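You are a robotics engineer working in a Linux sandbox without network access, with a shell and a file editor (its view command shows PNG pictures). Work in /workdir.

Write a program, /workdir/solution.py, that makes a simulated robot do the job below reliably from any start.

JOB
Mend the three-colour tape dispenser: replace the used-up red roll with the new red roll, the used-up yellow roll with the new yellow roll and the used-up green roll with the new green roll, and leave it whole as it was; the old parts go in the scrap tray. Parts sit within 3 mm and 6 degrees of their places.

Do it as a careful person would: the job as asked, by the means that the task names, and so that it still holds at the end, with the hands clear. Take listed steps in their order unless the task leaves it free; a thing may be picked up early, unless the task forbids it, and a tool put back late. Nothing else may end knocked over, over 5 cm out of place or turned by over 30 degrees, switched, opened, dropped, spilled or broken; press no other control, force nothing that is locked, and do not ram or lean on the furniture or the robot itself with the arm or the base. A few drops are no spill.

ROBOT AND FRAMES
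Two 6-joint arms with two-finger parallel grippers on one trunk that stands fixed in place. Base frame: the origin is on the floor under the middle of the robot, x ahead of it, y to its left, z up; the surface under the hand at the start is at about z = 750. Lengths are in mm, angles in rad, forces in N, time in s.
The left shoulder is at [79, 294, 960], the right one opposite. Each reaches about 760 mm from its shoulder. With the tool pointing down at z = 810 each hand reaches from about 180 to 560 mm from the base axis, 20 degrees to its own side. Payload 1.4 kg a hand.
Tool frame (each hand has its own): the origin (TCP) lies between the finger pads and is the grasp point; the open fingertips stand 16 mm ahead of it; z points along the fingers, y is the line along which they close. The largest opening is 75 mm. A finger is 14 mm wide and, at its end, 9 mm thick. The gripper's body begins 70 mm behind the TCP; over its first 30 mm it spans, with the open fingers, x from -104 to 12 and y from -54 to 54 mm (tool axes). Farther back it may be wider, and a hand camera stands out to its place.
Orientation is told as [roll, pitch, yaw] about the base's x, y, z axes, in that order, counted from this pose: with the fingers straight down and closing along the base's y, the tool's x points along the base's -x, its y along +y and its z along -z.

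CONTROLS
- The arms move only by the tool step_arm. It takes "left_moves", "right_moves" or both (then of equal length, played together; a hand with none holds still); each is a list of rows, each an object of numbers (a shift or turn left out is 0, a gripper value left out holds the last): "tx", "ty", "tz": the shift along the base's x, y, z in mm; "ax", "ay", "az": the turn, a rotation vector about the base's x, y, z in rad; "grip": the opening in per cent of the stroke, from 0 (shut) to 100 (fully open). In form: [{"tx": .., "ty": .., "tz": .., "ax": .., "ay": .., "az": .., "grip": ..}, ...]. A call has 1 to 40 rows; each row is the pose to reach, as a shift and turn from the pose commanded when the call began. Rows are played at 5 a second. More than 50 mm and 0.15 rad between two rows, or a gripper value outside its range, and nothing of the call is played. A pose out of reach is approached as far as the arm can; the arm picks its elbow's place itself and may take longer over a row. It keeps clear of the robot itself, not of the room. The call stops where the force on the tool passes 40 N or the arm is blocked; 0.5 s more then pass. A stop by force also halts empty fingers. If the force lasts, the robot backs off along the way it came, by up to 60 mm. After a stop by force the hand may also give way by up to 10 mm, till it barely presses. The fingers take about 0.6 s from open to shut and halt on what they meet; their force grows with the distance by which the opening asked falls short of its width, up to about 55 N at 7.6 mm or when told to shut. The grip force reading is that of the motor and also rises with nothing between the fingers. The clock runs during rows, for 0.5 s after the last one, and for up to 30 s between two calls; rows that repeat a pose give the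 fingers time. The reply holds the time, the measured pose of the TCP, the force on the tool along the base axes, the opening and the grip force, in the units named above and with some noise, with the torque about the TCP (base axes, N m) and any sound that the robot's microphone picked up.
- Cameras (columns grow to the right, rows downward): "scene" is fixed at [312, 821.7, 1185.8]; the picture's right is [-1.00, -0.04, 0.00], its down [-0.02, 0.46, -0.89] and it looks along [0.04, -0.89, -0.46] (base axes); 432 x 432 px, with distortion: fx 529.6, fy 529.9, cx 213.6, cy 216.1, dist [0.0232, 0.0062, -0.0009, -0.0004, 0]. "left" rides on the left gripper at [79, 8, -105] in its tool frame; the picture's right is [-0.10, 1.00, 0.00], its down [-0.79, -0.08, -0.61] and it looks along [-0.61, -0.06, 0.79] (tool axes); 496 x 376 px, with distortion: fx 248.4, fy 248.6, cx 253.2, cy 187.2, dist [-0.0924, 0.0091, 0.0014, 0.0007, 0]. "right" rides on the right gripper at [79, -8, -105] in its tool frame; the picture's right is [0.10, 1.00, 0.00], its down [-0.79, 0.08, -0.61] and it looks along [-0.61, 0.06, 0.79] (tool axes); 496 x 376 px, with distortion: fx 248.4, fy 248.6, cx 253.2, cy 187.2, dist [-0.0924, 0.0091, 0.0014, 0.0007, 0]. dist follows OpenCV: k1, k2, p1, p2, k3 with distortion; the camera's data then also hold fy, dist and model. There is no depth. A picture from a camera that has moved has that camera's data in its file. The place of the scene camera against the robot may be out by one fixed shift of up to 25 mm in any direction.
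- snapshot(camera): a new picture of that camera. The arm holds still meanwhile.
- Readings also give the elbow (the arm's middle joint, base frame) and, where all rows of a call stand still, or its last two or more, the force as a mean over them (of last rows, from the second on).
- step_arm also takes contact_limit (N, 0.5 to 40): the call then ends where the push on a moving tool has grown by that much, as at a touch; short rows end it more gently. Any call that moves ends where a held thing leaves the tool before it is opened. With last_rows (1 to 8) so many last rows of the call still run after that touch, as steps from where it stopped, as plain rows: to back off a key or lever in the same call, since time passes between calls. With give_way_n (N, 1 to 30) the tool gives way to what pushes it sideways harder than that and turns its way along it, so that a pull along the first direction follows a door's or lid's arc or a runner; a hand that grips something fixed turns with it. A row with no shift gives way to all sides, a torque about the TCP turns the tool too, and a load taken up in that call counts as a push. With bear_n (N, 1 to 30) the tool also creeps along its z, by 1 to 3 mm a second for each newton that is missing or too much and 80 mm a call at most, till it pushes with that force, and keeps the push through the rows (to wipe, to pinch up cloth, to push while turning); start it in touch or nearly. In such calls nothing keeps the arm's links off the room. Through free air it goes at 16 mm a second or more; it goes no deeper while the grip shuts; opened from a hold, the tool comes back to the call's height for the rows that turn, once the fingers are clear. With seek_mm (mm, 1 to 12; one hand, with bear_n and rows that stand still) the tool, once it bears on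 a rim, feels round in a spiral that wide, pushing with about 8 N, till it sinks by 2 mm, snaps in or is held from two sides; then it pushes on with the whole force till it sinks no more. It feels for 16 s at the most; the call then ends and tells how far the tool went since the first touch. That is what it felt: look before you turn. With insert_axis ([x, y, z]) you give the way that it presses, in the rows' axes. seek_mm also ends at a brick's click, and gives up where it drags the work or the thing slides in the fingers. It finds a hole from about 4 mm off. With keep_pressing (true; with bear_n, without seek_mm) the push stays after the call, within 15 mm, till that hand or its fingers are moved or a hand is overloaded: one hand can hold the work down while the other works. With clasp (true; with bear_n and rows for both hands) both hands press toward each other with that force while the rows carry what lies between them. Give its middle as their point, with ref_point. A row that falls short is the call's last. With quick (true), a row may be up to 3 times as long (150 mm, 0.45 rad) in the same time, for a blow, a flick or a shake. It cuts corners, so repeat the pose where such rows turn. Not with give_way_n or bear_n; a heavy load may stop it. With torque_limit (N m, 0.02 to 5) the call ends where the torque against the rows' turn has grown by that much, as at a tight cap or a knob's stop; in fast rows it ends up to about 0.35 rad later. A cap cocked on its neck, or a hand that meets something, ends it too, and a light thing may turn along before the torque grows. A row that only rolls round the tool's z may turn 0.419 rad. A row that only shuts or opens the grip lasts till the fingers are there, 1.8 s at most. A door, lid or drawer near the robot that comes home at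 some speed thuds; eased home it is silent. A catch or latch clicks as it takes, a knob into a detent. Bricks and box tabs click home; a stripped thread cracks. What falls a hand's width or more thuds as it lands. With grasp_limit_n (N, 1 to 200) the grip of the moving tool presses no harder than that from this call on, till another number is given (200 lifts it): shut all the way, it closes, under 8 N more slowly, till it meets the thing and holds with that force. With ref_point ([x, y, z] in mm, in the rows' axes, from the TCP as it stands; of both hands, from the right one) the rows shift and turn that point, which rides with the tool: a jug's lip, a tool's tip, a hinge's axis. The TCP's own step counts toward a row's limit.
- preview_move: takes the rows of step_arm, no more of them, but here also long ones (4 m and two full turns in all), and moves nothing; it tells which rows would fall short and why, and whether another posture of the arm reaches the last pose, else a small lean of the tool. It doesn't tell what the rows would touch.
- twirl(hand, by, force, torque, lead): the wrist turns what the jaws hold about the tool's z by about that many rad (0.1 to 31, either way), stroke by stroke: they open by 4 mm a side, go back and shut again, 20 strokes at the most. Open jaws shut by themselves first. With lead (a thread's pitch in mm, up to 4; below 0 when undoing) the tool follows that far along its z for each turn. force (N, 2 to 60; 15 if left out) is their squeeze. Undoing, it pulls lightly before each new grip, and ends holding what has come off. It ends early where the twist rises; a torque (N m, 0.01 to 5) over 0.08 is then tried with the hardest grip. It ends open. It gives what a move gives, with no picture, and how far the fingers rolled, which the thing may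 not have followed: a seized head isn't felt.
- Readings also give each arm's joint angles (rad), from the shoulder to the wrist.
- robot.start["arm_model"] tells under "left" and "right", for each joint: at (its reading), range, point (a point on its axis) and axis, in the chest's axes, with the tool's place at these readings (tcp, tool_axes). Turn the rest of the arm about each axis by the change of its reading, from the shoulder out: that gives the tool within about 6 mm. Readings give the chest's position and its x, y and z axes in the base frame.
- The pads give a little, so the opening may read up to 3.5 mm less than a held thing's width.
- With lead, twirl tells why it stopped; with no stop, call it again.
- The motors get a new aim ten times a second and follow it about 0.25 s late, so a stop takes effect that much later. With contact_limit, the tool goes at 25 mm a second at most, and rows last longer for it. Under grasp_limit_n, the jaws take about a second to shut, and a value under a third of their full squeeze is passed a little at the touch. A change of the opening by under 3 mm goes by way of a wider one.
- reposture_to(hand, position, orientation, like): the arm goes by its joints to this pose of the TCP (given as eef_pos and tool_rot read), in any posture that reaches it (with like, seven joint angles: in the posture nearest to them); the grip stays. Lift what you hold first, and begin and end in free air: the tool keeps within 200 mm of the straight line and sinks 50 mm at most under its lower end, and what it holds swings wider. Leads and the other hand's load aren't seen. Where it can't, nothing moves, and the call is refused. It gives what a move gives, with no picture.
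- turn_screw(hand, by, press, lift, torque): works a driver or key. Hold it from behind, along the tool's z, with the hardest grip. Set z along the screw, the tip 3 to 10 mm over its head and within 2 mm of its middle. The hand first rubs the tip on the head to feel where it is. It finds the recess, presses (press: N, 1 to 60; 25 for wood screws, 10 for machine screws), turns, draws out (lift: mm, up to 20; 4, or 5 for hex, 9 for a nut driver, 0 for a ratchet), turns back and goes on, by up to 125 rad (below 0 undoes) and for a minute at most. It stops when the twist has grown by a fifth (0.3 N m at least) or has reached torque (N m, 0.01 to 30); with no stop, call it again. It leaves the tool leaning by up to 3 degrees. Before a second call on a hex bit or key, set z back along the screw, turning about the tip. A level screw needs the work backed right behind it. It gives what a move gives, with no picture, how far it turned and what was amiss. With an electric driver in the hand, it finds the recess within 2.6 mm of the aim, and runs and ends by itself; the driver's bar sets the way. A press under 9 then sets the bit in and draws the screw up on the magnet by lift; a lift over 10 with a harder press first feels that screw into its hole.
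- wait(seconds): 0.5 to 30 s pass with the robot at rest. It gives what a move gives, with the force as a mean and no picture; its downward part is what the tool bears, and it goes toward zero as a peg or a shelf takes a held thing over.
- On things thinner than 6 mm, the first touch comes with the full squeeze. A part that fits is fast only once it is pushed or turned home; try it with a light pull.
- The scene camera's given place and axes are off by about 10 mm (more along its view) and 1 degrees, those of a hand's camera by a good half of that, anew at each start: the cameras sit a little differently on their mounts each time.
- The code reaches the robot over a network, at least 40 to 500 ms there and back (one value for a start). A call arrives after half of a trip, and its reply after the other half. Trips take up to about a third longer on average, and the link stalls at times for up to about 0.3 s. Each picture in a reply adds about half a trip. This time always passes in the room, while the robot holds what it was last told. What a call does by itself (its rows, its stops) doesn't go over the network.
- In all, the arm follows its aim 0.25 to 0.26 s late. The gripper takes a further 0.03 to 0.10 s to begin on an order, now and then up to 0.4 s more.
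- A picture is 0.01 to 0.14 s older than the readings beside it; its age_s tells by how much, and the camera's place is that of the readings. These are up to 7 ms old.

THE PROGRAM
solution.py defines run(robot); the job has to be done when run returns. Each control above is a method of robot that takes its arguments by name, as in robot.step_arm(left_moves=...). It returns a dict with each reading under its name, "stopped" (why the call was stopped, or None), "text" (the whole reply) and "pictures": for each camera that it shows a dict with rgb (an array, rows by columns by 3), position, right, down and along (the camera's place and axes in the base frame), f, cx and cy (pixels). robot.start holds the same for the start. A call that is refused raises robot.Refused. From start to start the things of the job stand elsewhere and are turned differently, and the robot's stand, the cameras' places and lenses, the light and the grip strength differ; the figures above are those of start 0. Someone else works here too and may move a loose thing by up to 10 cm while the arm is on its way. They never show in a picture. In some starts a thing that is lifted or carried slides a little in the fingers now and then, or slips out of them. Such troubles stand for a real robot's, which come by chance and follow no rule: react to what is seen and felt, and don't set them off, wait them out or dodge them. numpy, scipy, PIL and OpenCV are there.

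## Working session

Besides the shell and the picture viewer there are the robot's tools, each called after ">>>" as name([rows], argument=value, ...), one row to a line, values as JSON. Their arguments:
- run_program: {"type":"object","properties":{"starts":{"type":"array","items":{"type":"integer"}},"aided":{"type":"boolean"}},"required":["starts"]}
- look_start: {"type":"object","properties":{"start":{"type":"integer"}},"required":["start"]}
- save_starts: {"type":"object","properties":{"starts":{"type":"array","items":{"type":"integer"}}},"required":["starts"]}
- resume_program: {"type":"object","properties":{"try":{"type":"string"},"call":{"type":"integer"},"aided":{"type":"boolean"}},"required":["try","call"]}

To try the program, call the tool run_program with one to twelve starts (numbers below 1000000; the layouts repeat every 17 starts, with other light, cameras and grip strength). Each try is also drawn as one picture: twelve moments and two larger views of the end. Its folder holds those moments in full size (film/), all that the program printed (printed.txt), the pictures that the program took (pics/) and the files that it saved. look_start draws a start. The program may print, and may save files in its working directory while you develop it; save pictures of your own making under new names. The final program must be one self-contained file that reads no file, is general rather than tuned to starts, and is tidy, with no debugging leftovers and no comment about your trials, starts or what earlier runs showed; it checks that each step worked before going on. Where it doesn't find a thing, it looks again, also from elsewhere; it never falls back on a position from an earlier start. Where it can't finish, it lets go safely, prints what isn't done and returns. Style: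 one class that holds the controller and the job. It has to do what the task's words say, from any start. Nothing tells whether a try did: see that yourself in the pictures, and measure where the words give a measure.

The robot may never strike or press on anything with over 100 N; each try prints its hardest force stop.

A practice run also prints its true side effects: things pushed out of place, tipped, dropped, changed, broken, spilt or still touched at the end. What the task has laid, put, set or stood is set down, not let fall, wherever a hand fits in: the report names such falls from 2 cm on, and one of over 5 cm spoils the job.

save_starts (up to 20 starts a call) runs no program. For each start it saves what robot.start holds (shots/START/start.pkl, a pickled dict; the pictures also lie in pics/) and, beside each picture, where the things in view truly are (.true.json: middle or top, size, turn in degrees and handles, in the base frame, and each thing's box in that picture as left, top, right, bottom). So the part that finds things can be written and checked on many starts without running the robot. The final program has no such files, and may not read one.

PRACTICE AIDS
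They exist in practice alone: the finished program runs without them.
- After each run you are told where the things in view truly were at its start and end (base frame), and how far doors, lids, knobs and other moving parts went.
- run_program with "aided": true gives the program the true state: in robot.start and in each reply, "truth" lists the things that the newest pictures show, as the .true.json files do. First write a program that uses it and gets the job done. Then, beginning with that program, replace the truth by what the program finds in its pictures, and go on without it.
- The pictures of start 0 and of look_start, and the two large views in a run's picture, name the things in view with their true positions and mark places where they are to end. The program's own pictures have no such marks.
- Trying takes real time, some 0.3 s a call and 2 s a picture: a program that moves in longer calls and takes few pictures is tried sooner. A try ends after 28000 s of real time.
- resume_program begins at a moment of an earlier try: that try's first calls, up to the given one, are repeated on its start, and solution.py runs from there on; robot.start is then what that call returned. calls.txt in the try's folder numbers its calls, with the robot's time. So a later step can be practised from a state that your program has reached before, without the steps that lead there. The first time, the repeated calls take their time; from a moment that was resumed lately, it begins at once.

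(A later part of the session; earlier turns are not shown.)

>>> run_program(starts=[138,139,140,141,142,143,144,145,146,147,148,149], aided=false)

```text
start 138: the program ran to its end; ended at 685 s after 417 calls; force stops 0; side effects: none; picture: runs/033_start138/film.png
truly, at the start (base frame, mm): three-colour tape dispenser middle [349.0, 109.0, 778.0], turned -35.0 degrees; ribbed spindle middle [318.0, 159.0, 795.0], turned -40.0 degrees; ribbed spindle middle [362.0, 128.0, 795.0], turned -40.0 degrees; ribbed spindle middle [406.0, 96.0, 795.0], turned -40.0 degrees; red roll middle [395.0, -140.0, 763.0], turned -90.0 degrees; yellow roll middle [318.0, -145.0, 763.0], turned 103.0 degrees; green roll middle [354.0, -259.0, 759.0], turned 147.0 degrees; used-up red roll middle [318.0, 159.0, 795.0], turned 146.0 degrees; used-up yellow roll middle [362.0, 128.0, 795.0], turned 146.0 degrees; used-up green roll middle [406.0, 96.0, 795.0], turned 146.0 degrees; scrap top [486.0, 330.0, 754.0], turned -102.0 degrees; supply tray middle [395.0, -140.0, 756.0], turned -90.0 degrees; scrap tray middle [486.0, 330.0, 762.0], turned -102.0 degrees; clear tape roll middle [601.0, -72.0, 756.0], turned -90.0 degrees; tape spindle middle [622.0, 87.0, 787.0], turned 90.0 degrees; empty tape core middle [622.0, 83.0, 787.0], turned 100.0 degrees
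truly, at the end (base frame, mm): three-colour tape dispenser middle [349.0, 109.0, 778.0], turned -35.0 degrees; ribbed spindle middle [317.0, 159.0, 795.0], turned -125.0 degrees; ribbed spindle middle [362.0, 128.0, 795.0], turned -125.0 degrees; ribbed spindle middle [406.0, 97.0, 795.0], turned -124.0 degrees; red roll middle [317.0, 159.0, 795.0], turned -125.0 degrees; yellow roll middle [362.0, 128.0, 795.0], turned -125.0 degrees; green roll middle [406.0, 97.0, 795.0], turned 56.0 degrees; used-up red roll middle [539.0, 324.0, 771.0], turned -101.0 degrees; used-up yellow roll middle [438.0, 346.0, 771.0], turned -102.0 degrees; used-up green roll middle [484.0, 335.0, 771.0], turned -101.0 degrees; scrap tray middle [486.0, 330.0, 762.0], turned -102.0 degrees; stapler arm middle [331.0, -651.0, 791.0], turned to -0.0 degrees (shut 0.0, open 9.0); stapler middle [330.0, -650.0, 766.0], turned -20.0 degrees; supply tray middle [394.0, -144.0, 756.0], turned -90.0 degrees; highlighter middle [490.0, -650.0, 759.0], turned -10.0 degrees; front right aerial middle [670.0, 453.0, 820.0], turned to -16.2 degrees (shut 0.0, open -75.0)
truly, parts that move: front right aerial turns from 0 (shut) to -75 (open) degrees: -16.2 at the start, -16.2 to -16.2 on the way, -16.2 at the end; stapler arm turns from 0 (shut) to 9 (open) degrees: -0 at the start, -0 to -0 on the way, -0 at the end; tape end slides from 0 (shut) to 90 (open) mm: 0 at the start, 0 to 0 on the way, 0 at the end; right aerial turns from 0 (shut) to -75 (open) degrees: -5.1 at the start, -5.1 to -5.1 on the way, -5.1 at the end
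The dispenser is mended.

start 139: the program ran to its end; ended at 712 s after 406 calls; force stops 0; side effects: none; picture: runs/033_start139/film.png
truly, at the start (base frame, mm): three-colour tape dispenser middle [313.0, 83.0, 778.0], turned -93.0 degrees; ribbed spindle middle [339.0, 136.0, 795.0], turned -97.0 degrees; ribbed spindle middle [336.0, 82.0, 795.0], turned -97.0 degrees; ribbed spindle middle [334.0, 28.0, 795.0], turned -97.0 degrees; red roll middle [336.0, -65.0, 759.0], turned -174.0 degrees; yellow roll middle [541.0, 126.0, 759.0], turned 168.0 degrees; green roll middle [465.0, -294.0, 759.0], turned -32.0 degrees; used-up red roll middle [339.0, 136.0, 795.0], turned 88.0 degrees; used-up yellow roll middle [336.0, 82.0, 795.0], turned 88.0 degrees; used-up green roll middle [334.0, 28.0, 795.0], turned 88.0 degrees; scrap top [401.0, 344.0, 754.0], turned -95.0 degrees; supply tray middle [395.0, -190.0, 756.0], turned -90.0 degrees; scrap tray middle [401.0, 344.0, 762.0], turned -95.0 degrees; clear tape roll middle [601.0, -122.0, 756.0], turned -90.0 degrees; tape spindle middle [622.0, 37.0, 787.0], turned 90.0 degrees; empty tape core middle [622.0, 33.0, 787.0], turned 100.0 degrees
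truly, at the end (base frame, mm): three-colour tape dispenser middle [313.0, 83.0, 778.0], turned -93.0 degrees; ribbed spindle middle [336.0, 82.0, 795.0], turned 177.0 degrees; ribbed spindle middle [333.0, 29.0, 795.0], turned 177.0 degrees; red roll middle [339.0, 136.0, 795.0], turned -2.0 degrees; yellow roll middle [336.0, 82.0, 795.0], turned -3.0 degrees; green roll middle [333.0, 29.0, 795.0], turned 177.0 degrees; used-up red roll middle [456.0, 345.0, 771.0], turned -95.0 degrees; used-up yellow roll middle [353.0, 355.0, 771.0], turned -96.0 degrees; used-up green roll middle [405.0, 351.0, 771.0], turned -95.0 degrees; scrap top [401.0, 344.0, 754.0], turned -95.0 degrees; scrap tray middle [401.0, 344.0, 762.0], turned -95.0 degrees; supply tray middle [395.0, -190.0, 756.0], turned -90.0 degrees; stapler arm middle [331.0, -701.0, 791.0], turned to -0.0 degrees (shut 0.0, open 9.0); stapler middle [330.0, -700.0, 766.0], turned -20.0 degrees; highlighter middle [490.0, -700.0, 759.0], turned -10.0 degrees
truly, parts that move: front right aerial turns from 0 (shut) to -75 (open) degrees: -16.2 at the start, -16.2 to -16.2 on the way, -16.2 at the end; stapler arm turns from 0 (shut) to 9 (open) degrees: -0 at the start, -0 to -0 on the way, -0 at the end; tape end slides from 0 (shut) to 90 (open) mm: 0 at the start, 0 to 0 on the way, 0 at the end; right aerial turns from 0 (shut) to -75 (open) degrees: -5.1 at the start, -5.1 to -5.1 on the way, -5.1 at the end; router power button slides from 0 (shut) to 2 (open) mm: -0 at the start, -0 to -0 on the way, -0 at the end
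The dispenser is mended.

start 140: the program ran to its end; ended at 785 s after 421 calls; force stops 0; side effects: none; picture: runs/033_start140/film.png
truly, at the start (base frame, mm): three-colour tape dispenser middle [434.0, 32.0, 778.0], turned -83.0 degrees; ribbed spindle middle [450.0, 88.0, 795.0], turned -87.0 degrees; ribbed spindle middle [457.0, 35.0, 795.0], turned -87.0 degrees; ribbed spindle middle [464.0, -19.0, 795.0], turned -87.0 degrees; red roll middle [499.0, -121.0, 759.0], turned -4.0 degrees; yellow roll middle [331.0, -157.0, 759.0], turned -103.0 degrees; green roll middle [377.0, -328.0, 759.0], turned -12.0 degrees; used-up red roll middle [450.0, 88.0, 795.0], turned 98.0 degrees; used-up yellow roll middle [457.0, 35.0, 795.0], turned 98.0 degrees; used-up green roll middle [464.0, -19.0, 795.0], turned 98.0 degrees; scrap top [367.0, 261.0, 754.0], turned -108.0 degrees; supply tray middle [395.0, -240.0, 756.0], turned -90.0 degrees; scrap tray middle [367.0, 261.0, 762.0], turned -108.0 degrees; clear tape roll middle [601.0, -172.0, 756.0], turned -90.0 degrees; empty tape core middle [622.0, -17.0, 787.0], turned 100.0 degrees; tape spindle middle [622.0, -13.0, 787.0], turned 90.0 degrees
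truly, at the end (base frame, mm): three-colour tape dispenser middle [434.0, 32.0, 778.0], turned -83.0 degrees; ribbed spindle middle [450.0, 89.0, 795.0], turned -172.0 degrees; ribbed spindle middle [457.0, 35.0, 795.0], turned -172.0 degrees; ribbed spindle middle [464.0, -18.0, 795.0], turned -172.0 degrees; red roll middle [450.0, 89.0, 795.0], turned -172.0 degrees; yellow roll middle [457.0, 35.0, 795.0], turned 8.0 degrees; green roll middle [464.0, -18.0, 795.0], turned 8.0 degrees; used-up red roll middle [419.0, 240.0, 771.0], turned 72.0 degrees; used-up yellow roll middle [343.0, 267.0, 771.0], turned 72.0 degrees; used-up green roll middle [382.0, 281.0, 771.0], turned 117.0 degrees; scrap top [367.0, 261.0, 754.0], turned -108.0 degrees; scrap tray middle [367.0, 261.0, 762.0], turned -108.0 degrees; supply tray middle [395.0, -240.0, 756.0], turned -90.0 degrees; stapler arm middle [331.0, -751.0, 791.0], turned to -0.0 degrees (shut 0.0, open 9.0); stapler middle [330.0, -750.0, 766.0], turned -20.0 degrees
truly, parts that move: front right aerial turns from 0 (shut) to -75 (open) degrees: -16.2 at the start, -16.2 to -16.2 on the way, -16.2 at the end; stapler arm turns from 0 (shut) to 9 (open) degrees: -0 at the start, -0 to -0 on the way, -0 at the end; tape end slides from 0 (shut) to 90 (open) mm: 0 at the start, 0 to 0 on the way, 0 at the end; right aerial turns from 0 (shut) to -75 (open) degrees: -5.1 at the start, -5.1 to -5.1 on the way, -5.1 at the end
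The dispenser is mended.

start 141: the program ran to its end; ended at 734 s after 401 calls; force stops 0; side effects: none; picture: runs/033_start141/film.png
truly, at the start (base frame, mm): three-colour tape dispenser middle [371.0, 147.0, 778.0], turned -145.0 degrees; ribbed spindle middle [429.0, 159.0, 795.0], turned -150.0 degrees; ribbed spindle middle [384.0, 128.0, 795.0], turned -150.0 degrees; ribbed spindle middle [340.0, 98.0, 795.0], turned -150.0 degrees; red roll middle [308.0, -262.0, 759.0], turned 74.0 degrees; yellow roll middle [492.0, -243.0, 759.0], turned -88.0 degrees; green roll middle [360.0, -116.0, 763.0], turned -103.0 degrees; used-up red roll middle [429.0, 159.0, 795.0], turned 35.0 degrees; used-up yellow roll middle [384.0, 128.0, 795.0], turned 35.0 degrees; used-up green roll middle [340.0, 98.0, 795.0], turned 35.0 degrees; scrap top [356.0, 364.0, 754.0], turned -102.0 degrees; supply tray middle [407.0, -135.0, 756.0], turned -88.0 degrees; scrap tray middle [356.0, 364.0, 762.0], turned -102.0 degrees; clear tape roll middle [601.0, -72.0, 756.0], turned -90.0 degrees; empty tape core middle [622.0, 83.0, 787.0], turned 100.0 degrees; tape spindle middle [622.0, 87.0, 787.0], turned 90.0 degrees
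truly, at the end (base frame, mm): three-colour tape dispenser middle [371.0, 147.0, 778.0], turned -145.0 degrees; ribbed spindle middle [429.0, 158.0, 795.0], turned 124.0 degrees; ribbed spindle middle [384.0, 128.0, 795.0], turned 124.0 degrees; ribbed spindle middle [340.0, 98.0, 795.0], turned 124.0 degrees; red roll middle [429.0, 158.0, 795.0], turned -56.0 degrees; yellow roll middle [384.0, 128.0, 795.0], turned 124.0 degrees; green roll middle [340.0, 98.0, 795.0], turned 124.0 degrees; used-up red roll middle [406.0, 355.0, 771.0], turned -103.0 degrees; used-up yellow roll middle [340.0, 400.0, 771.0], turned -58.0 degrees; used-up green roll middle [322.0, 346.0, 771.0], turned -13.0 degrees; scrap top [356.0, 364.0, 754.0], turned -102.0 degrees; scrap tray middle [356.0, 364.0, 762.0], turned -102.0 degrees; stapler arm middle [331.0, -651.0, 791.0], turned to -0.0 degrees (shut 0.0, open 9.0); stapler middle [330.0, -650.0, 766.0], turned -20.0 degrees; supply tray middle [407.0, -135.0, 756.0], turned -88.0 degrees; highlighter middle [490.0, -650.0, 759.0], turned -10.0 degrees
truly, parts that move: front right aerial turns from 0 (shut) to -75 (open) degrees: -16.2 at the start, -16.2 to -16.2 on the way, -16.2 at the end; tape end slides from 0 (shut) to 90 (open) mm: 0 at the start, 0 to 0 on the way, 0 at the end; stapler arm turns from 0 (shut) to 9 (open) degrees: -0 at the start, -0 to -0 on the way, -0 at the end
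The dispenser is mended.

start 142: the program ran to its end; ended at 792 s after 426 calls; force stops 0; side effects: none; picture: runs/033_start142/film.png
truly, at the start (base frame, mm): three-colour tape dispenser middle [322.0, -61.0, 778.0], turned -74.0 degrees; ribbed spindle middle [329.0, -2.0, 795.0], turned -78.0 degrees; ribbed spindle middle [344.0, -54.0, 795.0], turned -78.0 degrees; ribbed spindle middle [359.0, -106.0, 795.0], turned -78.0 degrees; red roll middle [186.0, -455.0, 759.0], turned 172.0 degrees; yellow roll middle [328.0, -231.0, 759.0], turned -40.0 degrees; green roll middle [429.0, -230.0, 759.0], turned 2.0 degrees; used-up red roll middle [329.0, -2.0, 795.0], turned 107.0 degrees; used-up yellow roll middle [344.0, -54.0, 795.0], turned 107.0 degrees; used-up green roll middle [359.0, -106.0, 795.0], turned 107.0 degrees; scrap top [355.0, 173.0, 754.0], turned -81.0 degrees; supply tray middle [295.0, -340.0, 756.0], turned -90.0 degrees; scrap tray middle [355.0, 173.0, 762.0], turned -81.0 degrees; clear tape roll middle [501.0, -272.0, 756.0], turned -90.0 degrees; empty tape core middle [522.0, -117.0, 787.0], turned 100.0 degrees; tape dispenser middle [512.0, -113.0, 776.0], turned -90.0 degrees
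truly, at the end (base frame, mm): three-colour tape dispenser middle [322.0, -61.0, 778.0], turned -74.0 degrees; ribbed spindle middle [344.0, -54.0, 795.0], turned -163.0 degrees; ribbed spindle middle [359.0, -107.0, 795.0], turned -163.0 degrees; red roll middle [329.0, -2.0, 795.0], turned -163.0 degrees; yellow roll middle [344.0, -54.0, 795.0], turned 17.0 degrees; green roll middle [359.0, -107.0, 795.0], turned -163.0 degrees; used-up red roll middle [407.0, 178.0, 771.0], turned 100.0 degrees; used-up yellow roll middle [335.0, 140.0, 771.0], turned 55.0 degrees; used-up green roll middle [354.0, 201.0, 771.0], turned -125.0 degrees; supply tray middle [295.0, -340.0, 756.0], turned -90.0 degrees; scrap tray middle [355.0, 173.0, 762.0], turned -81.0 degrees; clear tape roll middle [501.0, -272.0, 756.0], turned -90.0 degrees; front right aerial middle [570.0, 253.0, 820.0], turned to -16.2 degrees (shut 0.0, open -75.0); network plug middle [576.0, 329.0, 779.0], turned -99.0 degrees; sticky note middle [640.0, 365.0, 814.0], turned -88.0 degrees; front left aerial middle [632.0, 504.0, 799.0], turned to 63.7 degrees (shut 0.0, open 75.0)
truly, parts that move: front right aerial turns from 0 (shut) to -75 (open) degrees: -16.2 at the start, -16.2 to -16.2 on the way, -16.2 at the end; tape end slides from 0 (shut) to 90 (open) mm: 0 at the start, 0 to 0 on the way, 0 at the end; right aerial turns from 0 (shut) to -75 (open) degrees: -5.1 at the start, -5.1 to -5.1 on the way, -5.1 at the end; pairing button slides from 0 (shut) to 2 (open) mm: -0 at the start, -0 to -0 on the way, -0 at the end; front left aerial turns from 0 (shut) to 75 (open) degrees: 63.7 at the start, 63.7 to 63.7 on the way, 63.7 at the end
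The dispenser is mended.

start 143: the program ran to its end; ended at 909 s after 489 calls; force stops 0; side effects: none; picture: runs/033_start143/film.png
truly, at the start (base frame, mm): three-colour tape dispenser middle [435.0, 107.0, 778.0], turned -131.0 degrees; ribbed spindle middle [488.0, 133.0, 795.0], turned -135.0 degrees; ribbed spindle middle [453.0, 92.0, 795.0], turned -135.0 degrees; ribbed spindle middle [417.0, 51.0, 795.0], turned -135.0 degrees; red roll middle [486.0, -102.0, 763.0], turned -160.0 degrees; yellow roll middle [393.0, -76.0, 763.0], turned 178.0 degrees; green roll middle [313.0, -188.0, 759.0], turned 158.0 degrees; used-up red roll middle [488.0, 133.0, 795.0], turned 50.0 degrees; used-up yellow roll middle [453.0, 92.0, 795.0], turned 50.0 degrees; used-up green roll middle [417.0, 51.0, 795.0], turned 50.0 degrees; scrap top [497.0, 327.0, 754.0], turned -79.0 degrees; supply tray middle [445.0, -90.0, 756.0], turned -90.0 degrees; scrap tray middle [497.0, 327.0, 762.0], turned -79.0 degrees; tape spindle middle [672.0, 137.0, 787.0], turned 90.0 degrees; empty tape core middle [672.0, 134.0, 787.0], turned 100.0 degrees; tape dispenser middle [662.0, 137.0, 776.0], turned -90.0 degrees
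truly, at the end (base frame, mm): three-colour tape dispenser middle [435.0, 107.0, 778.0], turned -131.0 degrees; ribbed spindle middle [487.0, 132.0, 795.0], turned 139.0 degrees; ribbed spindle middle [452.0, 91.0, 795.0], turned 139.0 degrees; ribbed spindle middle [418.0, 51.0, 795.0], turned 140.0 degrees; red roll middle [487.0, 132.0, 795.0], turned -41.0 degrees; yellow roll middle [452.0, 91.0, 795.0], turned 139.0 degrees; green roll middle [418.0, 51.0, 795.0], turned -40.0 degrees; used-up red roll middle [547.0, 333.0, 771.0], turned 101.0 degrees; used-up yellow roll middle [447.0, 324.0, 771.0], turned -80.0 degrees; used-up green roll middle [497.0, 332.0, 771.0], turned -80.0 degrees; scrap top [497.0, 327.0, 754.0], turned -79.0 degrees; stapler arm middle [381.0, -600.0, 791.0], turned to -0.0 degrees (shut 0.0, open 9.0); scrap tray middle [497.0, 327.0, 762.0], turned -79.0 degrees; stapler middle [380.0, -600.0, 766.0], turned -20.0 degrees; highlighter middle [540.0, -600.0, 759.0], turned -10.0 degrees; supply tray middle [445.0, -90.0, 756.0], turned -90.0 degrees
truly, parts that move: stapler arm turns from 0 (shut) to 9 (open) degrees: -0 at the start, -0 to -0 on the way, -0 at the end; tape end slides from 0 (shut) to 90 (open) mm: 0 at the start, 0 to 0 on the way, 0 at the end; front right aerial turns from 0 (shut) to -75 (open) degrees: -16.2 at the start, -16.2 to -16.2 on the way, -16.2 at the end
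the right arm stopped: stopped in row 15 (right hand): the held thing left the tool; the commanded pose is now the measured one
The dispenser is mended.

start 144: the program ran to its end; ended at 929 s after 429 calls; force stops 0; side effects: none; picture: runs/033_start144/film.png
truly, at the start (base frame, mm): three-colour tape dispenser middle [368.0, -16.0, 778.0], turned -83.0 degrees; ribbed spindle middle [385.0, 41.0, 795.0], turned -88.0 degrees; ribbed spindle middle [391.0, -13.0, 795.0], turned -88.0 degrees; ribbed spindle middle [397.0, -67.0, 795.0], turned -88.0 degrees; red roll middle [509.0, -103.0, 759.0], turned 161.0 degrees; yellow roll middle [281.0, -198.0, 759.0], turned -76.0 degrees; green roll middle [294.0, -375.0, 759.0], turned -82.0 degrees; used-up red roll middle [385.0, 41.0, 795.0], turned 97.0 degrees; used-up yellow roll middle [391.0, -13.0, 795.0], turned 97.0 degrees; used-up green roll middle [397.0, -67.0, 795.0], turned 97.0 degrees; scrap top [381.0, 207.0, 754.0], turned -98.0 degrees; scrap tray middle [381.0, 207.0, 762.0], turned -98.0 degrees; supply tray middle [395.0, -290.0, 756.0], turned -90.0 degrees; empty tape core middle [622.0, -67.0, 787.0], turned 100.0 degrees; tape spindle middle [622.0, -63.0, 787.0], turned 90.0 degrees; tape dispenser middle [612.0, -63.0, 776.0], turned -90.0 degrees
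truly, at the end (base frame, mm): three-colour tape dispenser middle [368.0, -16.0, 778.0], turned -83.0 degrees; ribbed spindle middle [384.0, 41.0, 795.0], turned -174.0 degrees; ribbed spindle middle [391.0, -12.0, 795.0], turned -174.0 degrees; ribbed spindle middle [397.0, -66.0, 795.0], turned -173.0 degrees; red roll middle [384.0, 41.0, 795.0], turned 6.0 degrees; yellow roll middle [391.0, -12.0, 795.0], turned 6.0 degrees; green roll middle [397.0, -66.0, 795.0], turned -173.0 degrees; used-up red roll middle [429.0, 194.0, 771.0], turned 82.0 degrees; used-up yellow roll middle [357.0, 214.0, 771.0], turned -99.0 degrees; used-up green roll middle [326.0, 192.0, 771.0], turned -54.0 degrees; scrap top [381.0, 207.0, 754.0], turned -98.0 degrees; supply tray middle [395.0, -290.0, 756.0], turned -90.0 degrees; scrap tray middle [381.0, 207.0, 762.0], turned -98.0 degrees; clear tape roll middle [601.0, -222.0, 756.0], turned -90.0 degrees; stapler arm middle [331.0, -801.0, 791.0], turned to -0.0 degrees (shut 0.0, open 9.0)
truly, parts that move: front right aerial turns from 0 (shut) to -75 (open) degrees: -16.2 at the start, -16.2 to -16.2 on the way, -16.2 at the end; stapler arm turns from 0 (shut) to 9 (open) degrees: -0 at the start, -0 to -0 on the way, -0 at the end; tape end slides from 0 (shut) to 90 (open) mm: 0 at the start, 0 to 0 on the way, 0 at the end; right aerial turns from 0 (shut) to -75 (open) degrees: -5.1 at the start, -5.1 to -5.1 on the way, -5.1 at the end; router power button slides from 0 (shut) to 2 (open) mm: -0 at the start, -0 to -0 on the way, -0 at the end
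The dispenser is mended.

start 145: the program ran to its end; ended at 752 s after 432 calls; force stops 0; side effects: none; picture: runs/033_start145/film.png
truly, at the start (base frame, mm): three-colour tape dispenser middle [451.0, 85.0, 778.0], turned -84.0 degrees; ribbed spindle middle [468.0, 142.0, 795.0], turned -89.0 degrees; ribbed spindle middle [474.0, 88.0, 795.0], turned -89.0 degrees; ribbed spindle middle [479.0, 34.0, 795.0], turned -89.0 degrees; red roll middle [539.0, -361.0, 759.0], turned -7.0 degrees; yellow roll middle [406.0, -114.0, 759.0], turned -170.0 degrees; green roll middle [624.0, -100.0, 759.0], turned 116.0 degrees; used-up red roll middle [468.0, 142.0, 795.0], turned 97.0 degrees; used-up yellow roll middle [474.0, 88.0, 795.0], turned 97.0 degrees; used-up green roll middle [479.0, 34.0, 795.0], turned 97.0 degrees; scrap top [459.0, 300.0, 754.0], turned -59.0 degrees; scrap tray middle [459.0, 300.0, 762.0], turned -59.0 degrees; supply tray middle [495.0, -240.0, 756.0], turned -90.0 degrees
truly, at the end (base frame, mm): three-colour tape dispenser middle [451.0, 85.0, 778.0], turned -84.0 degrees; ribbed spindle middle [468.0, 142.0, 795.0], turned -174.0 degrees; ribbed spindle middle [473.0, 88.0, 795.0], turned -174.0 degrees; ribbed spindle middle [479.0, 35.0, 795.0], turned -174.0 degrees; red roll middle [468.0, 142.0, 795.0], turned -174.0 degrees; yellow roll middle [473.0, 88.0, 795.0], turned 6.0 degrees; green roll middle [479.0, 35.0, 795.0], turned 6.0 degrees; used-up red roll middle [509.0, 328.0, 771.0], turned 121.0 degrees; used-up yellow roll middle [420.0, 272.0, 771.0], turned 120.0 degrees; used-up green roll middle [463.0, 296.0, 771.0], turned 121.0 degrees; scrap tray middle [460.0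, 300.0, 762.0], turned -59.0 degrees; supply tray middle [495.0, -240.0, 756.0], turned -90.0 degrees; stapler arm middle [431.0, -751.0, 791.0], turned to -0.0 degrees (shut 0.0, open 9.0)
truly, parts that move: stapler arm turns from 0 (shut) to 9 (open) degrees: -0 at the start, -0 to -0 on the way, -0 at the end; front right aerial turns from 0 (shut) to -75 (open) degrees: -16.2 at the start, -16.2 to -16.2 on the way, -16.2 at the end; tape end slides from 0 (shut) to 90 (open) mm: 0 at the start, 0 to 0 on the way, 0 at the end; right aerial turns from 0 (shut) to -75 (open) degrees: -5.1 at the start, -5.1 to -5.1 on the way, -5.1 at the end; router power button slides from 0 (shut) to 2 (open) mm: -0 at the start, -0 to -0 on the way, -0 at the end
The dispenser is mended.

start 146: the program ran to its end; ended at 878 s after 460 calls; force stops 0; side effects: none; picture: runs/033_start146/film.png
truly, at the start (base frame, mm): three-colour tape dispenser middle [360.0, -169.0, 778.0], turned -98.0 degrees; ribbed spindle middle [390.0, -119.0, 795.0], turned -103.0 degrees; ribbed spindle middle [382.0, -173.0, 795.0], turned -103.0 degrees; ribbed spindle middle [374.0, -226.0, 795.0], turned -103.0 degrees; red roll middle [222.0, -45.0, 759.0], turned -178.0 degrees; yellow roll middle [189.0, -434.0, 759.0], turned 168.0 degrees; green roll middle [439.0, -454.0, 759.0], turned 72.0 degrees; used-up red roll middle [390.0, -119.0, 795.0], turned 82.0 degrees; used-up yellow roll middle [382.0, -173.0, 795.0], turned 82.0 degrees; used-up green roll middle [374.0, -226.0, 795.0], turned 82.0 degrees; scrap top [245.0, 114.0, 754.0], turned -112.0 degrees; scrap tray middle [245.0, 114.0, 762.0], turned -112.0 degrees; supply tray middle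 [295.0, -340.0, 756.0], turned -90.0 degrees; clear tape roll middle [501.0, -272.0, 756.0], turned -90.0 degrees; tape spindle middle [522.0, -113.0, 787.0], turned 90.0 degrees; empty tape core middle [522.0, -117.0, 787.0], turned 100.0 degrees
truly, at the end (base frame, mm): three-colour tape dispenser middle [360.0, -169.0, 778.0], turned -98.0 degrees; ribbed spindle middle [390.0, -120.0, 795.0], turned 171.0 degrees; ribbed spindle middle [382.0, -174.0, 795.0], turned 172.0 degrees; ribbed spindle middle [374.0, -226.0, 795.0], turned 172.0 degrees; red roll middle [390.0, -120.0, 795.0], turned -9.0 degrees; yellow roll middle [382.0, -174.0, 795.0], turned -8.0 degrees; green roll middle [374.0, -226.0, 795.0], turned 172.0 degrees; used-up red roll middle [282.0, 139.0, 771.0], turned -22.0 degrees; used-up yellow roll middle [257.0, 85.0, 771.0], turned -22.0 degrees; used-up green roll middle [216.0, 124.0, 771.0], turned 21.0 degrees; scrap top [250.0, 119.0, 754.0], turned -112.0 degrees; supply tray middle [295.0, -340.0, 756.0], turned -90.0 degrees; clear tape roll middle [501.0, -272.0, 756.0], turned -90.0 degrees; front right aerial middle [570.0, 253.0, 820.0], turned to -16.2 degrees (shut 0.0, open -75.0); scrap tray middle [250.0, 119.0, 762.0], turned -112.0 degrees; empty tape core middle [522.0, -117.0, 787.0], turned 100.0 degrees
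truly, parts that move: front right aerial turns from 0 (shut) to -75 (open) degrees: -16.2 at the start, -16.2 to -16.2 on the way, -16.2 at the end; tape end slides from 0 (shut) to 90 (open) mm: 0 at the start, 0 to 0 on the way, 0 at the end; right aerial turns from 0 (shut) to -75 (open) degrees: -5.1 at the start, -5.1 to -5.1 on the way, -5.1 at the end; router power button slides from 0 (shut) to 2 (open) mm: -0 at the start, -0 to -0 on the way, -0 at the end; pairing button slides from 0 (shut) to 2 (open) mm: -0 at the start, -0 to -0 on the way, -0 at the end; front left aerial turns from 0 (shut) to 75 (open) degrees: 63.7 at the start, 63.7 to 63.7 on the way, 63.7 at the end; stapler arm turns from 0 (shut) to 9 (open) degrees: -0 at the start, -0 to -0 on the way, -0 at the end
the left hand does not get hold of the new red roll
The dispenser is mended.

start 147: the program ran to its end; ended at 824 s after 402 calls; force stops 0; side effects: none; picture: runs/033_start147/film.png
truly, at the start (base frame, mm): three-colour tape dispenser middle [475.0, 83.0, 778.0], turned -84.0 degrees; ribbed spindle middle [492.0, 139.0, 795.0], turned -89.0 degrees; ribbed spindle middle [498.0, 85.0, 795.0], turned -89.0 degrees; ribbed spindle middle [503.0, 32.0, 795.0], turned -89.0 degrees; red roll middle [403.0, -249.0, 763.0], turned -120.0 degrees; yellow roll middle [625.0, -92.0, 759.0], turned -85.0 degrees; green roll middle [409.0, -80.0, 759.0], turned -165.0 degrees; used-up red roll middle [492.0, 139.0, 795.0], turned 96.0 degrees; used-up yellow roll middle [498.0, 85.0, 795.0], turned 96.0 degrees; used-up green roll middle [503.0, 32.0, 795.0], turned 96.0 degrees; scrap top [444.0, 344.0, 754.0], turned -53.0 degrees; supply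 tray middle [476.0, -233.0, 756.0], turned -93.0 degrees; scrap tray middle [444.0, 344.0, 762.0], turned -53.0 degrees; clear tape roll middle [701.0, -122.0, 756.0], turned -90.0 degrees
truly, at the end (base frame, mm): three-colour tape dispenser middle [475.0, 83.0, 778.0], turned -84.0 degrees; ribbed spindle middle [492.0, 140.0, 795.0], turned -174.0 degrees; ribbed spindle middle [498.0, 85.0, 795.0], turned -174.0 degrees; ribbed spindle middle [503.0, 32.0, 795.0], turned 6.0 degrees; red roll middle [492.0, 140.0, 795.0], turned 6.0 degrees; yellow roll middle [498.0, 85.0, 795.0], turned -174.0 degrees; green roll middle [503.0, 32.0, 795.0], turned 6.0 degrees; used-up red roll middle [391.0, 330.0, 771.0], turned 82.0 degrees; used-up yellow roll middle [479.0, 337.0, 771.0], turned 82.0 degrees; used-up green roll middle [473.0, 394.0, 771.0], turned 127.0 degrees; scrap top [444.0, 344.0, 754.0], turned -53.0 degrees; scrap tray middle [444.0, 344.0, 762.0], turned -53.0 degrees; supply tray middle [476.0, -233.0, 756.0], turned -93.0 degrees; stapler arm middle [431.0, -701.0, 791.0], turned to -0.0 degrees (shut 0.0, open 9.0); stapler middle [430.0, -700.0, 766.0], turned -20.0 degrees
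truly, parts that move: stapler arm turns from 0 (shut) to 9 (open) degrees: -0 at the start, -0 to -0 on the way, -0 at the end; front right aerial turns from 0 (shut) to -75 (open) degrees: -16.2 at the start, -16.2 to -16.2 on the way, -16.2 at the end; tape end slides from 0 (shut) to 90 (open) mm: 0 at the start, 0 to 0 on the way, 0 at the end; router power button slides from 0 (shut) to 2 (open) mm: -0 at the start, -0 to -0 on the way, -0 at the end
The dispenser is mended.

start 148: the program ran to its end; ended at 762 s after 402 calls; force stops 0; side effects: none; picture: runs/033_start148/film.png
truly, at the start (base frame, mm): three-colour tape dispenser middle [297.0, 49.0, 778.0], turned -130.0 degrees; ribbed spindle middle [349.0, 76.0, 795.0], turned -135.0 degrees; ribbed spindle middle [314.0, 35.0, 795.0], turned -135.0 degrees; ribbed spindle middle [279.0, -7.0, 795.0], turned -135.0 degrees; red roll middle [232.0, -138.0, 759.0], turned -164.0 degrees; yellow roll middle [416.0, -126.0, 759.0], turned -4.0 degrees; green roll middle [324.0, -271.0, 763.0], turned -122.0 degrees; used-up red roll middle [349.0, 76.0, 795.0], turned 50.0 degrees; used-up yellow roll middle [314.0, 35.0, 795.0], turned 50.0 degrees; used-up green roll middle [279.0, -7.0, 795.0], turned 50.0 degrees; scrap top [415.0, 280.0, 754.0], turned -116.0 degrees; scrap tray middle [415.0, 280.0, 762.0], turned -116.0 degrees; supply tray middle [307.0, -263.0, 756.0], turned -91.0 degrees; tape spindle middle [572.0, -13.0, 787.0], turned 90.0 degrees; empty tape core middle [572.0, -17.0, 787.0], turned 100.0 degrees; tape dispenser middle [562.0, -13.0, 776.0], turned -90.0 degrees
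truly, at the end (base frame, mm): three-colour tape dispenser middle [297.0, 49.0, 778.0], turned -130.0 degrees; ribbed spindle middle [348.0, 75.0, 795.0], turned 139.0 degrees; ribbed spindle middle [315.0, 35.0, 795.0], turned 140.0 degrees; ribbed spindle middle [279.0, -7.0, 795.0], turned -40.0 degrees; red roll middle [348.0, 75.0, 795.0], turned -41.0 degrees; yellow roll middle [315.0, 35.0, 795.0], turned 140.0 degrees; green roll middle [279.0, -7.0, 795.0], turned -40.0 degrees; used-up red roll middle [464.0, 263.0, 771.0], turned -116.0 degrees; used-up yellow roll middle [367.0, 298.0, 771.0], turned 64.0 degrees; used-up green roll middle [416.0, 273.0, 771.0], turned 64.0 degrees; scrap top [415.0, 280.0, 754.0], turned -116.0 degrees; supply tray middle [307.0, -263.0, 756.0], turned -91.0 degrees; scrap tray middle [415.0, 280.0, 762.0], turned -116.0 degrees; stapler arm middle [281.0, -751.0, 791.0], turned to -0.0 degrees (shut 0.0, open 9.0); clear tape roll middle [551.0, -172.0, 756.0], turned -90.0 degrees; stapler middle [280.0, -750.0, 766.0], turned -20.0 degrees
truly, parts that move: front right aerial turns from 0 (shut) to -75 (open) degrees: -16.2 at the start, -16.2 to -16.2 on the way, -16.2 at the end; stapler arm turns from 0 (shut) to 9 (open) degrees: -0 at the start, -0 to -0 on the way, -0 at the end; tape end slides from 0 (shut) to 90 (open) mm: 0 at the start, 0 to 0 on the way, 0 at the end; pairing button slides from 0 (shut) to 2 (open) mm: -0 at the start, -0 to -0 on the way, -0 at the end; right aerial turns from 0 (shut) to -75 (open) degrees: -5.1 at the start, -5.1 to -5.1 on the way, -5.1 at the end; router power button slides from 0 (shut) to 2 (open) mm: -0 at the start, -0 to -0 on the way, -0 at the end
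The dispenser is mended.

start 149: the program ran to its end; ended at 735 s after 423 calls; force stops 0; side effects: none; picture: runs/033_start149/film.png
truly, at the start (base frame, mm): three-colour tape dispenser middle [375.0, -9.0, 778.0], turned -128.0 degrees; ribbed spindle middle [426.0, 19.0, 795.0], turned -132.0 degrees; ribbed spindle middle [393.0, -23.0, 795.0], turned -132.0 degrees; ribbed spindle middle [360.0, -66.0, 795.0], turned -132.0 degrees; red roll middle [476.0, -284.0, 763.0], turned -52.0 degrees; yellow roll middle [340.0, -404.0, 759.0], turned 141.0 degrees; green roll middle [263.0, -193.0, 759.0], turned 84.0 degrees; used-up red roll middle [426.0, 19.0, 795.0], turned 53.0 degrees; used-up yellow roll middle [393.0, -23.0, 795.0], turned 53.0 degrees; used-up green roll middle [360.0, -66.0, 795.0], turned 53.0 degrees; scrap top [388.0, 237.0, 754.0], turned -85.0 degrees; supply tray middle [395.0, -290.0, 756.0], turned -90.0 degrees; scrap tray middle [388.0, 237.0, 762.0], turned -85.0 degrees; clear tape roll middle [601.0, -222.0, 756.0], turned -90.0 degrees; empty tape core middle [622.0, -67.0, 787.0], turned 100.0 degrees; tape spindle middle [622.0, -63.0, 787.0], turned 90.0 degrees
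truly, at the end (base frame, mm): three-colour tape dispenser middle [375.0, -9.0, 778.0], turned -128.0 degrees; ribbed spindle middle [426.0, 19.0, 795.0], turned 142.0 degrees; ribbed spindle middle [393.0, -23.0, 795.0], turned 142.0 degrees; ribbed spindle middle [360.0, -65.0, 795.0], turned 143.0 degrees; red roll middle [426.0, 19.0, 795.0], turned 142.0 degrees; yellow roll middle [393.0, -23.0, 795.0], turned -38.0 degrees; green roll middle [360.0, -65.0, 795.0], turned 143.0 degrees; used-up red roll middle [442.0, 248.0, 771.0], turned -85.0 degrees; used-up yellow roll middle [365.0, 232.0, 771.0], turned 95.0 degrees; used-up green roll middle [385.0, 266.0, 771.0], turned -40.0 degrees; scrap top [388.0, 237.0, 754.0], turned -85.0 degrees; supply tray middle [395.0, -290.0, 756.0], turned -90.0 degrees; scrap tray middle [388.0, 237.0, 762.0], turned -85.0 degrees; clear tape roll middle [601.0, -222.0, 756.0], turned -90.0 degrees; stapler arm middle [331.0, -801.0, 791.0], turned to -0.0 degrees (shut 0.0, open 9.0)
truly, parts that move: front right aerial turns from 0 (shut) to -75 (open) degrees: -16.2 at the start, -16.2 to -16.2 on the way, -16.2 at the end; tape end slides from 0 (shut) to 90 (open) mm: 0 at the start, 0 to 0 on the way, 0 at the end; stapler arm turns from 0 (shut) to 9 (open) degrees: -0 at the start, -0 to -0 on the way, -0 at the end; right aerial turns from 0 (shut) to -75 (open) degrees: -5.1 at the start, -5.1 to -5.1 on the way, -5.1 at the end
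The dispenser is mended.
```

```bash
cd /workdir && cp solution.py old/solution_033.py && ls runs/033_start147/film runs/033_start147/pics | head -24; ls runs/033_start147/pics | tail -4; python3 - <<'E'
import glob,cv2,numpy as np
f=sorted(glob.glob('/workdir/runs/033_start147/pics/*_left.png'))
print(len(f),f[-1],f[5])
ims=[cv2.resize(cv2.imread(p),None,fx=1.7,fy=1.7,interpolation=cv2.INTER_CUBIC) for p in (f[5],f[-1])]
cv2.imwrite('/workdir/v/m.jpg',np.hstack(ims))
E
```

```text
runs/033_start147/film:
00_0s.png
01_30s.png
02_74s.png
03_107s.png
04_138s.png
05_186s.png
06_266s.png
07_339s.png
08_424s.png
09_534s.png
10_732s.png
11_824s.png

runs/033_start147/pics:
000_left.json
000_left.png
000_right.json
000_right.png
000_scene.json
000_scene.png
005_right.json
005_right.png
009_right.json
435_left.json
435_left.png
449_left.json
449_left.png
45 /workdir/runs/033_start147/pics/449_left.png /workdir/runs/033_start147/pics/038_left.png
```

View /workdir/v/m.jpg

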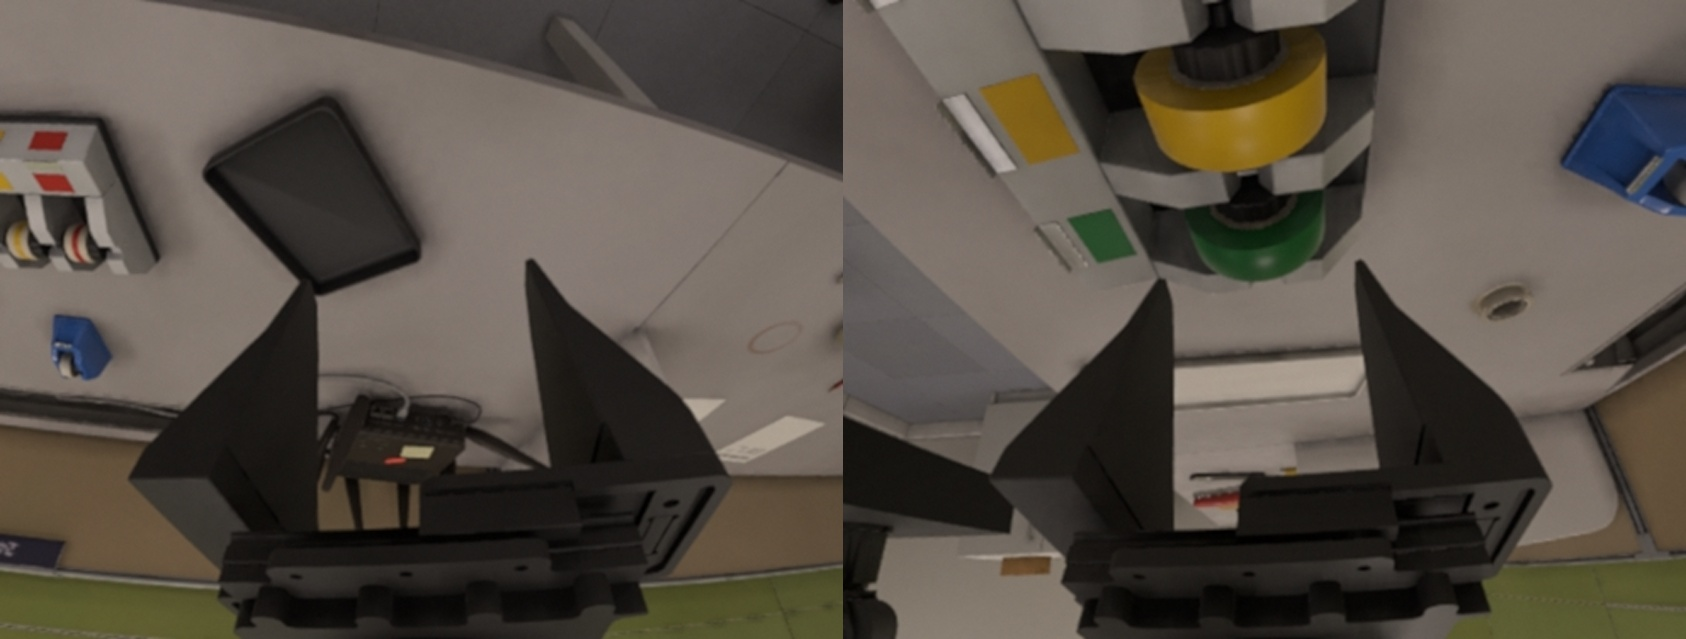

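```bash
cd /workdir && cp /tmp/sol_dev.py solution.py && cat solution.py
```

```text
import sys; sys.path.insert(0,'/workdir')
from dev import run
```

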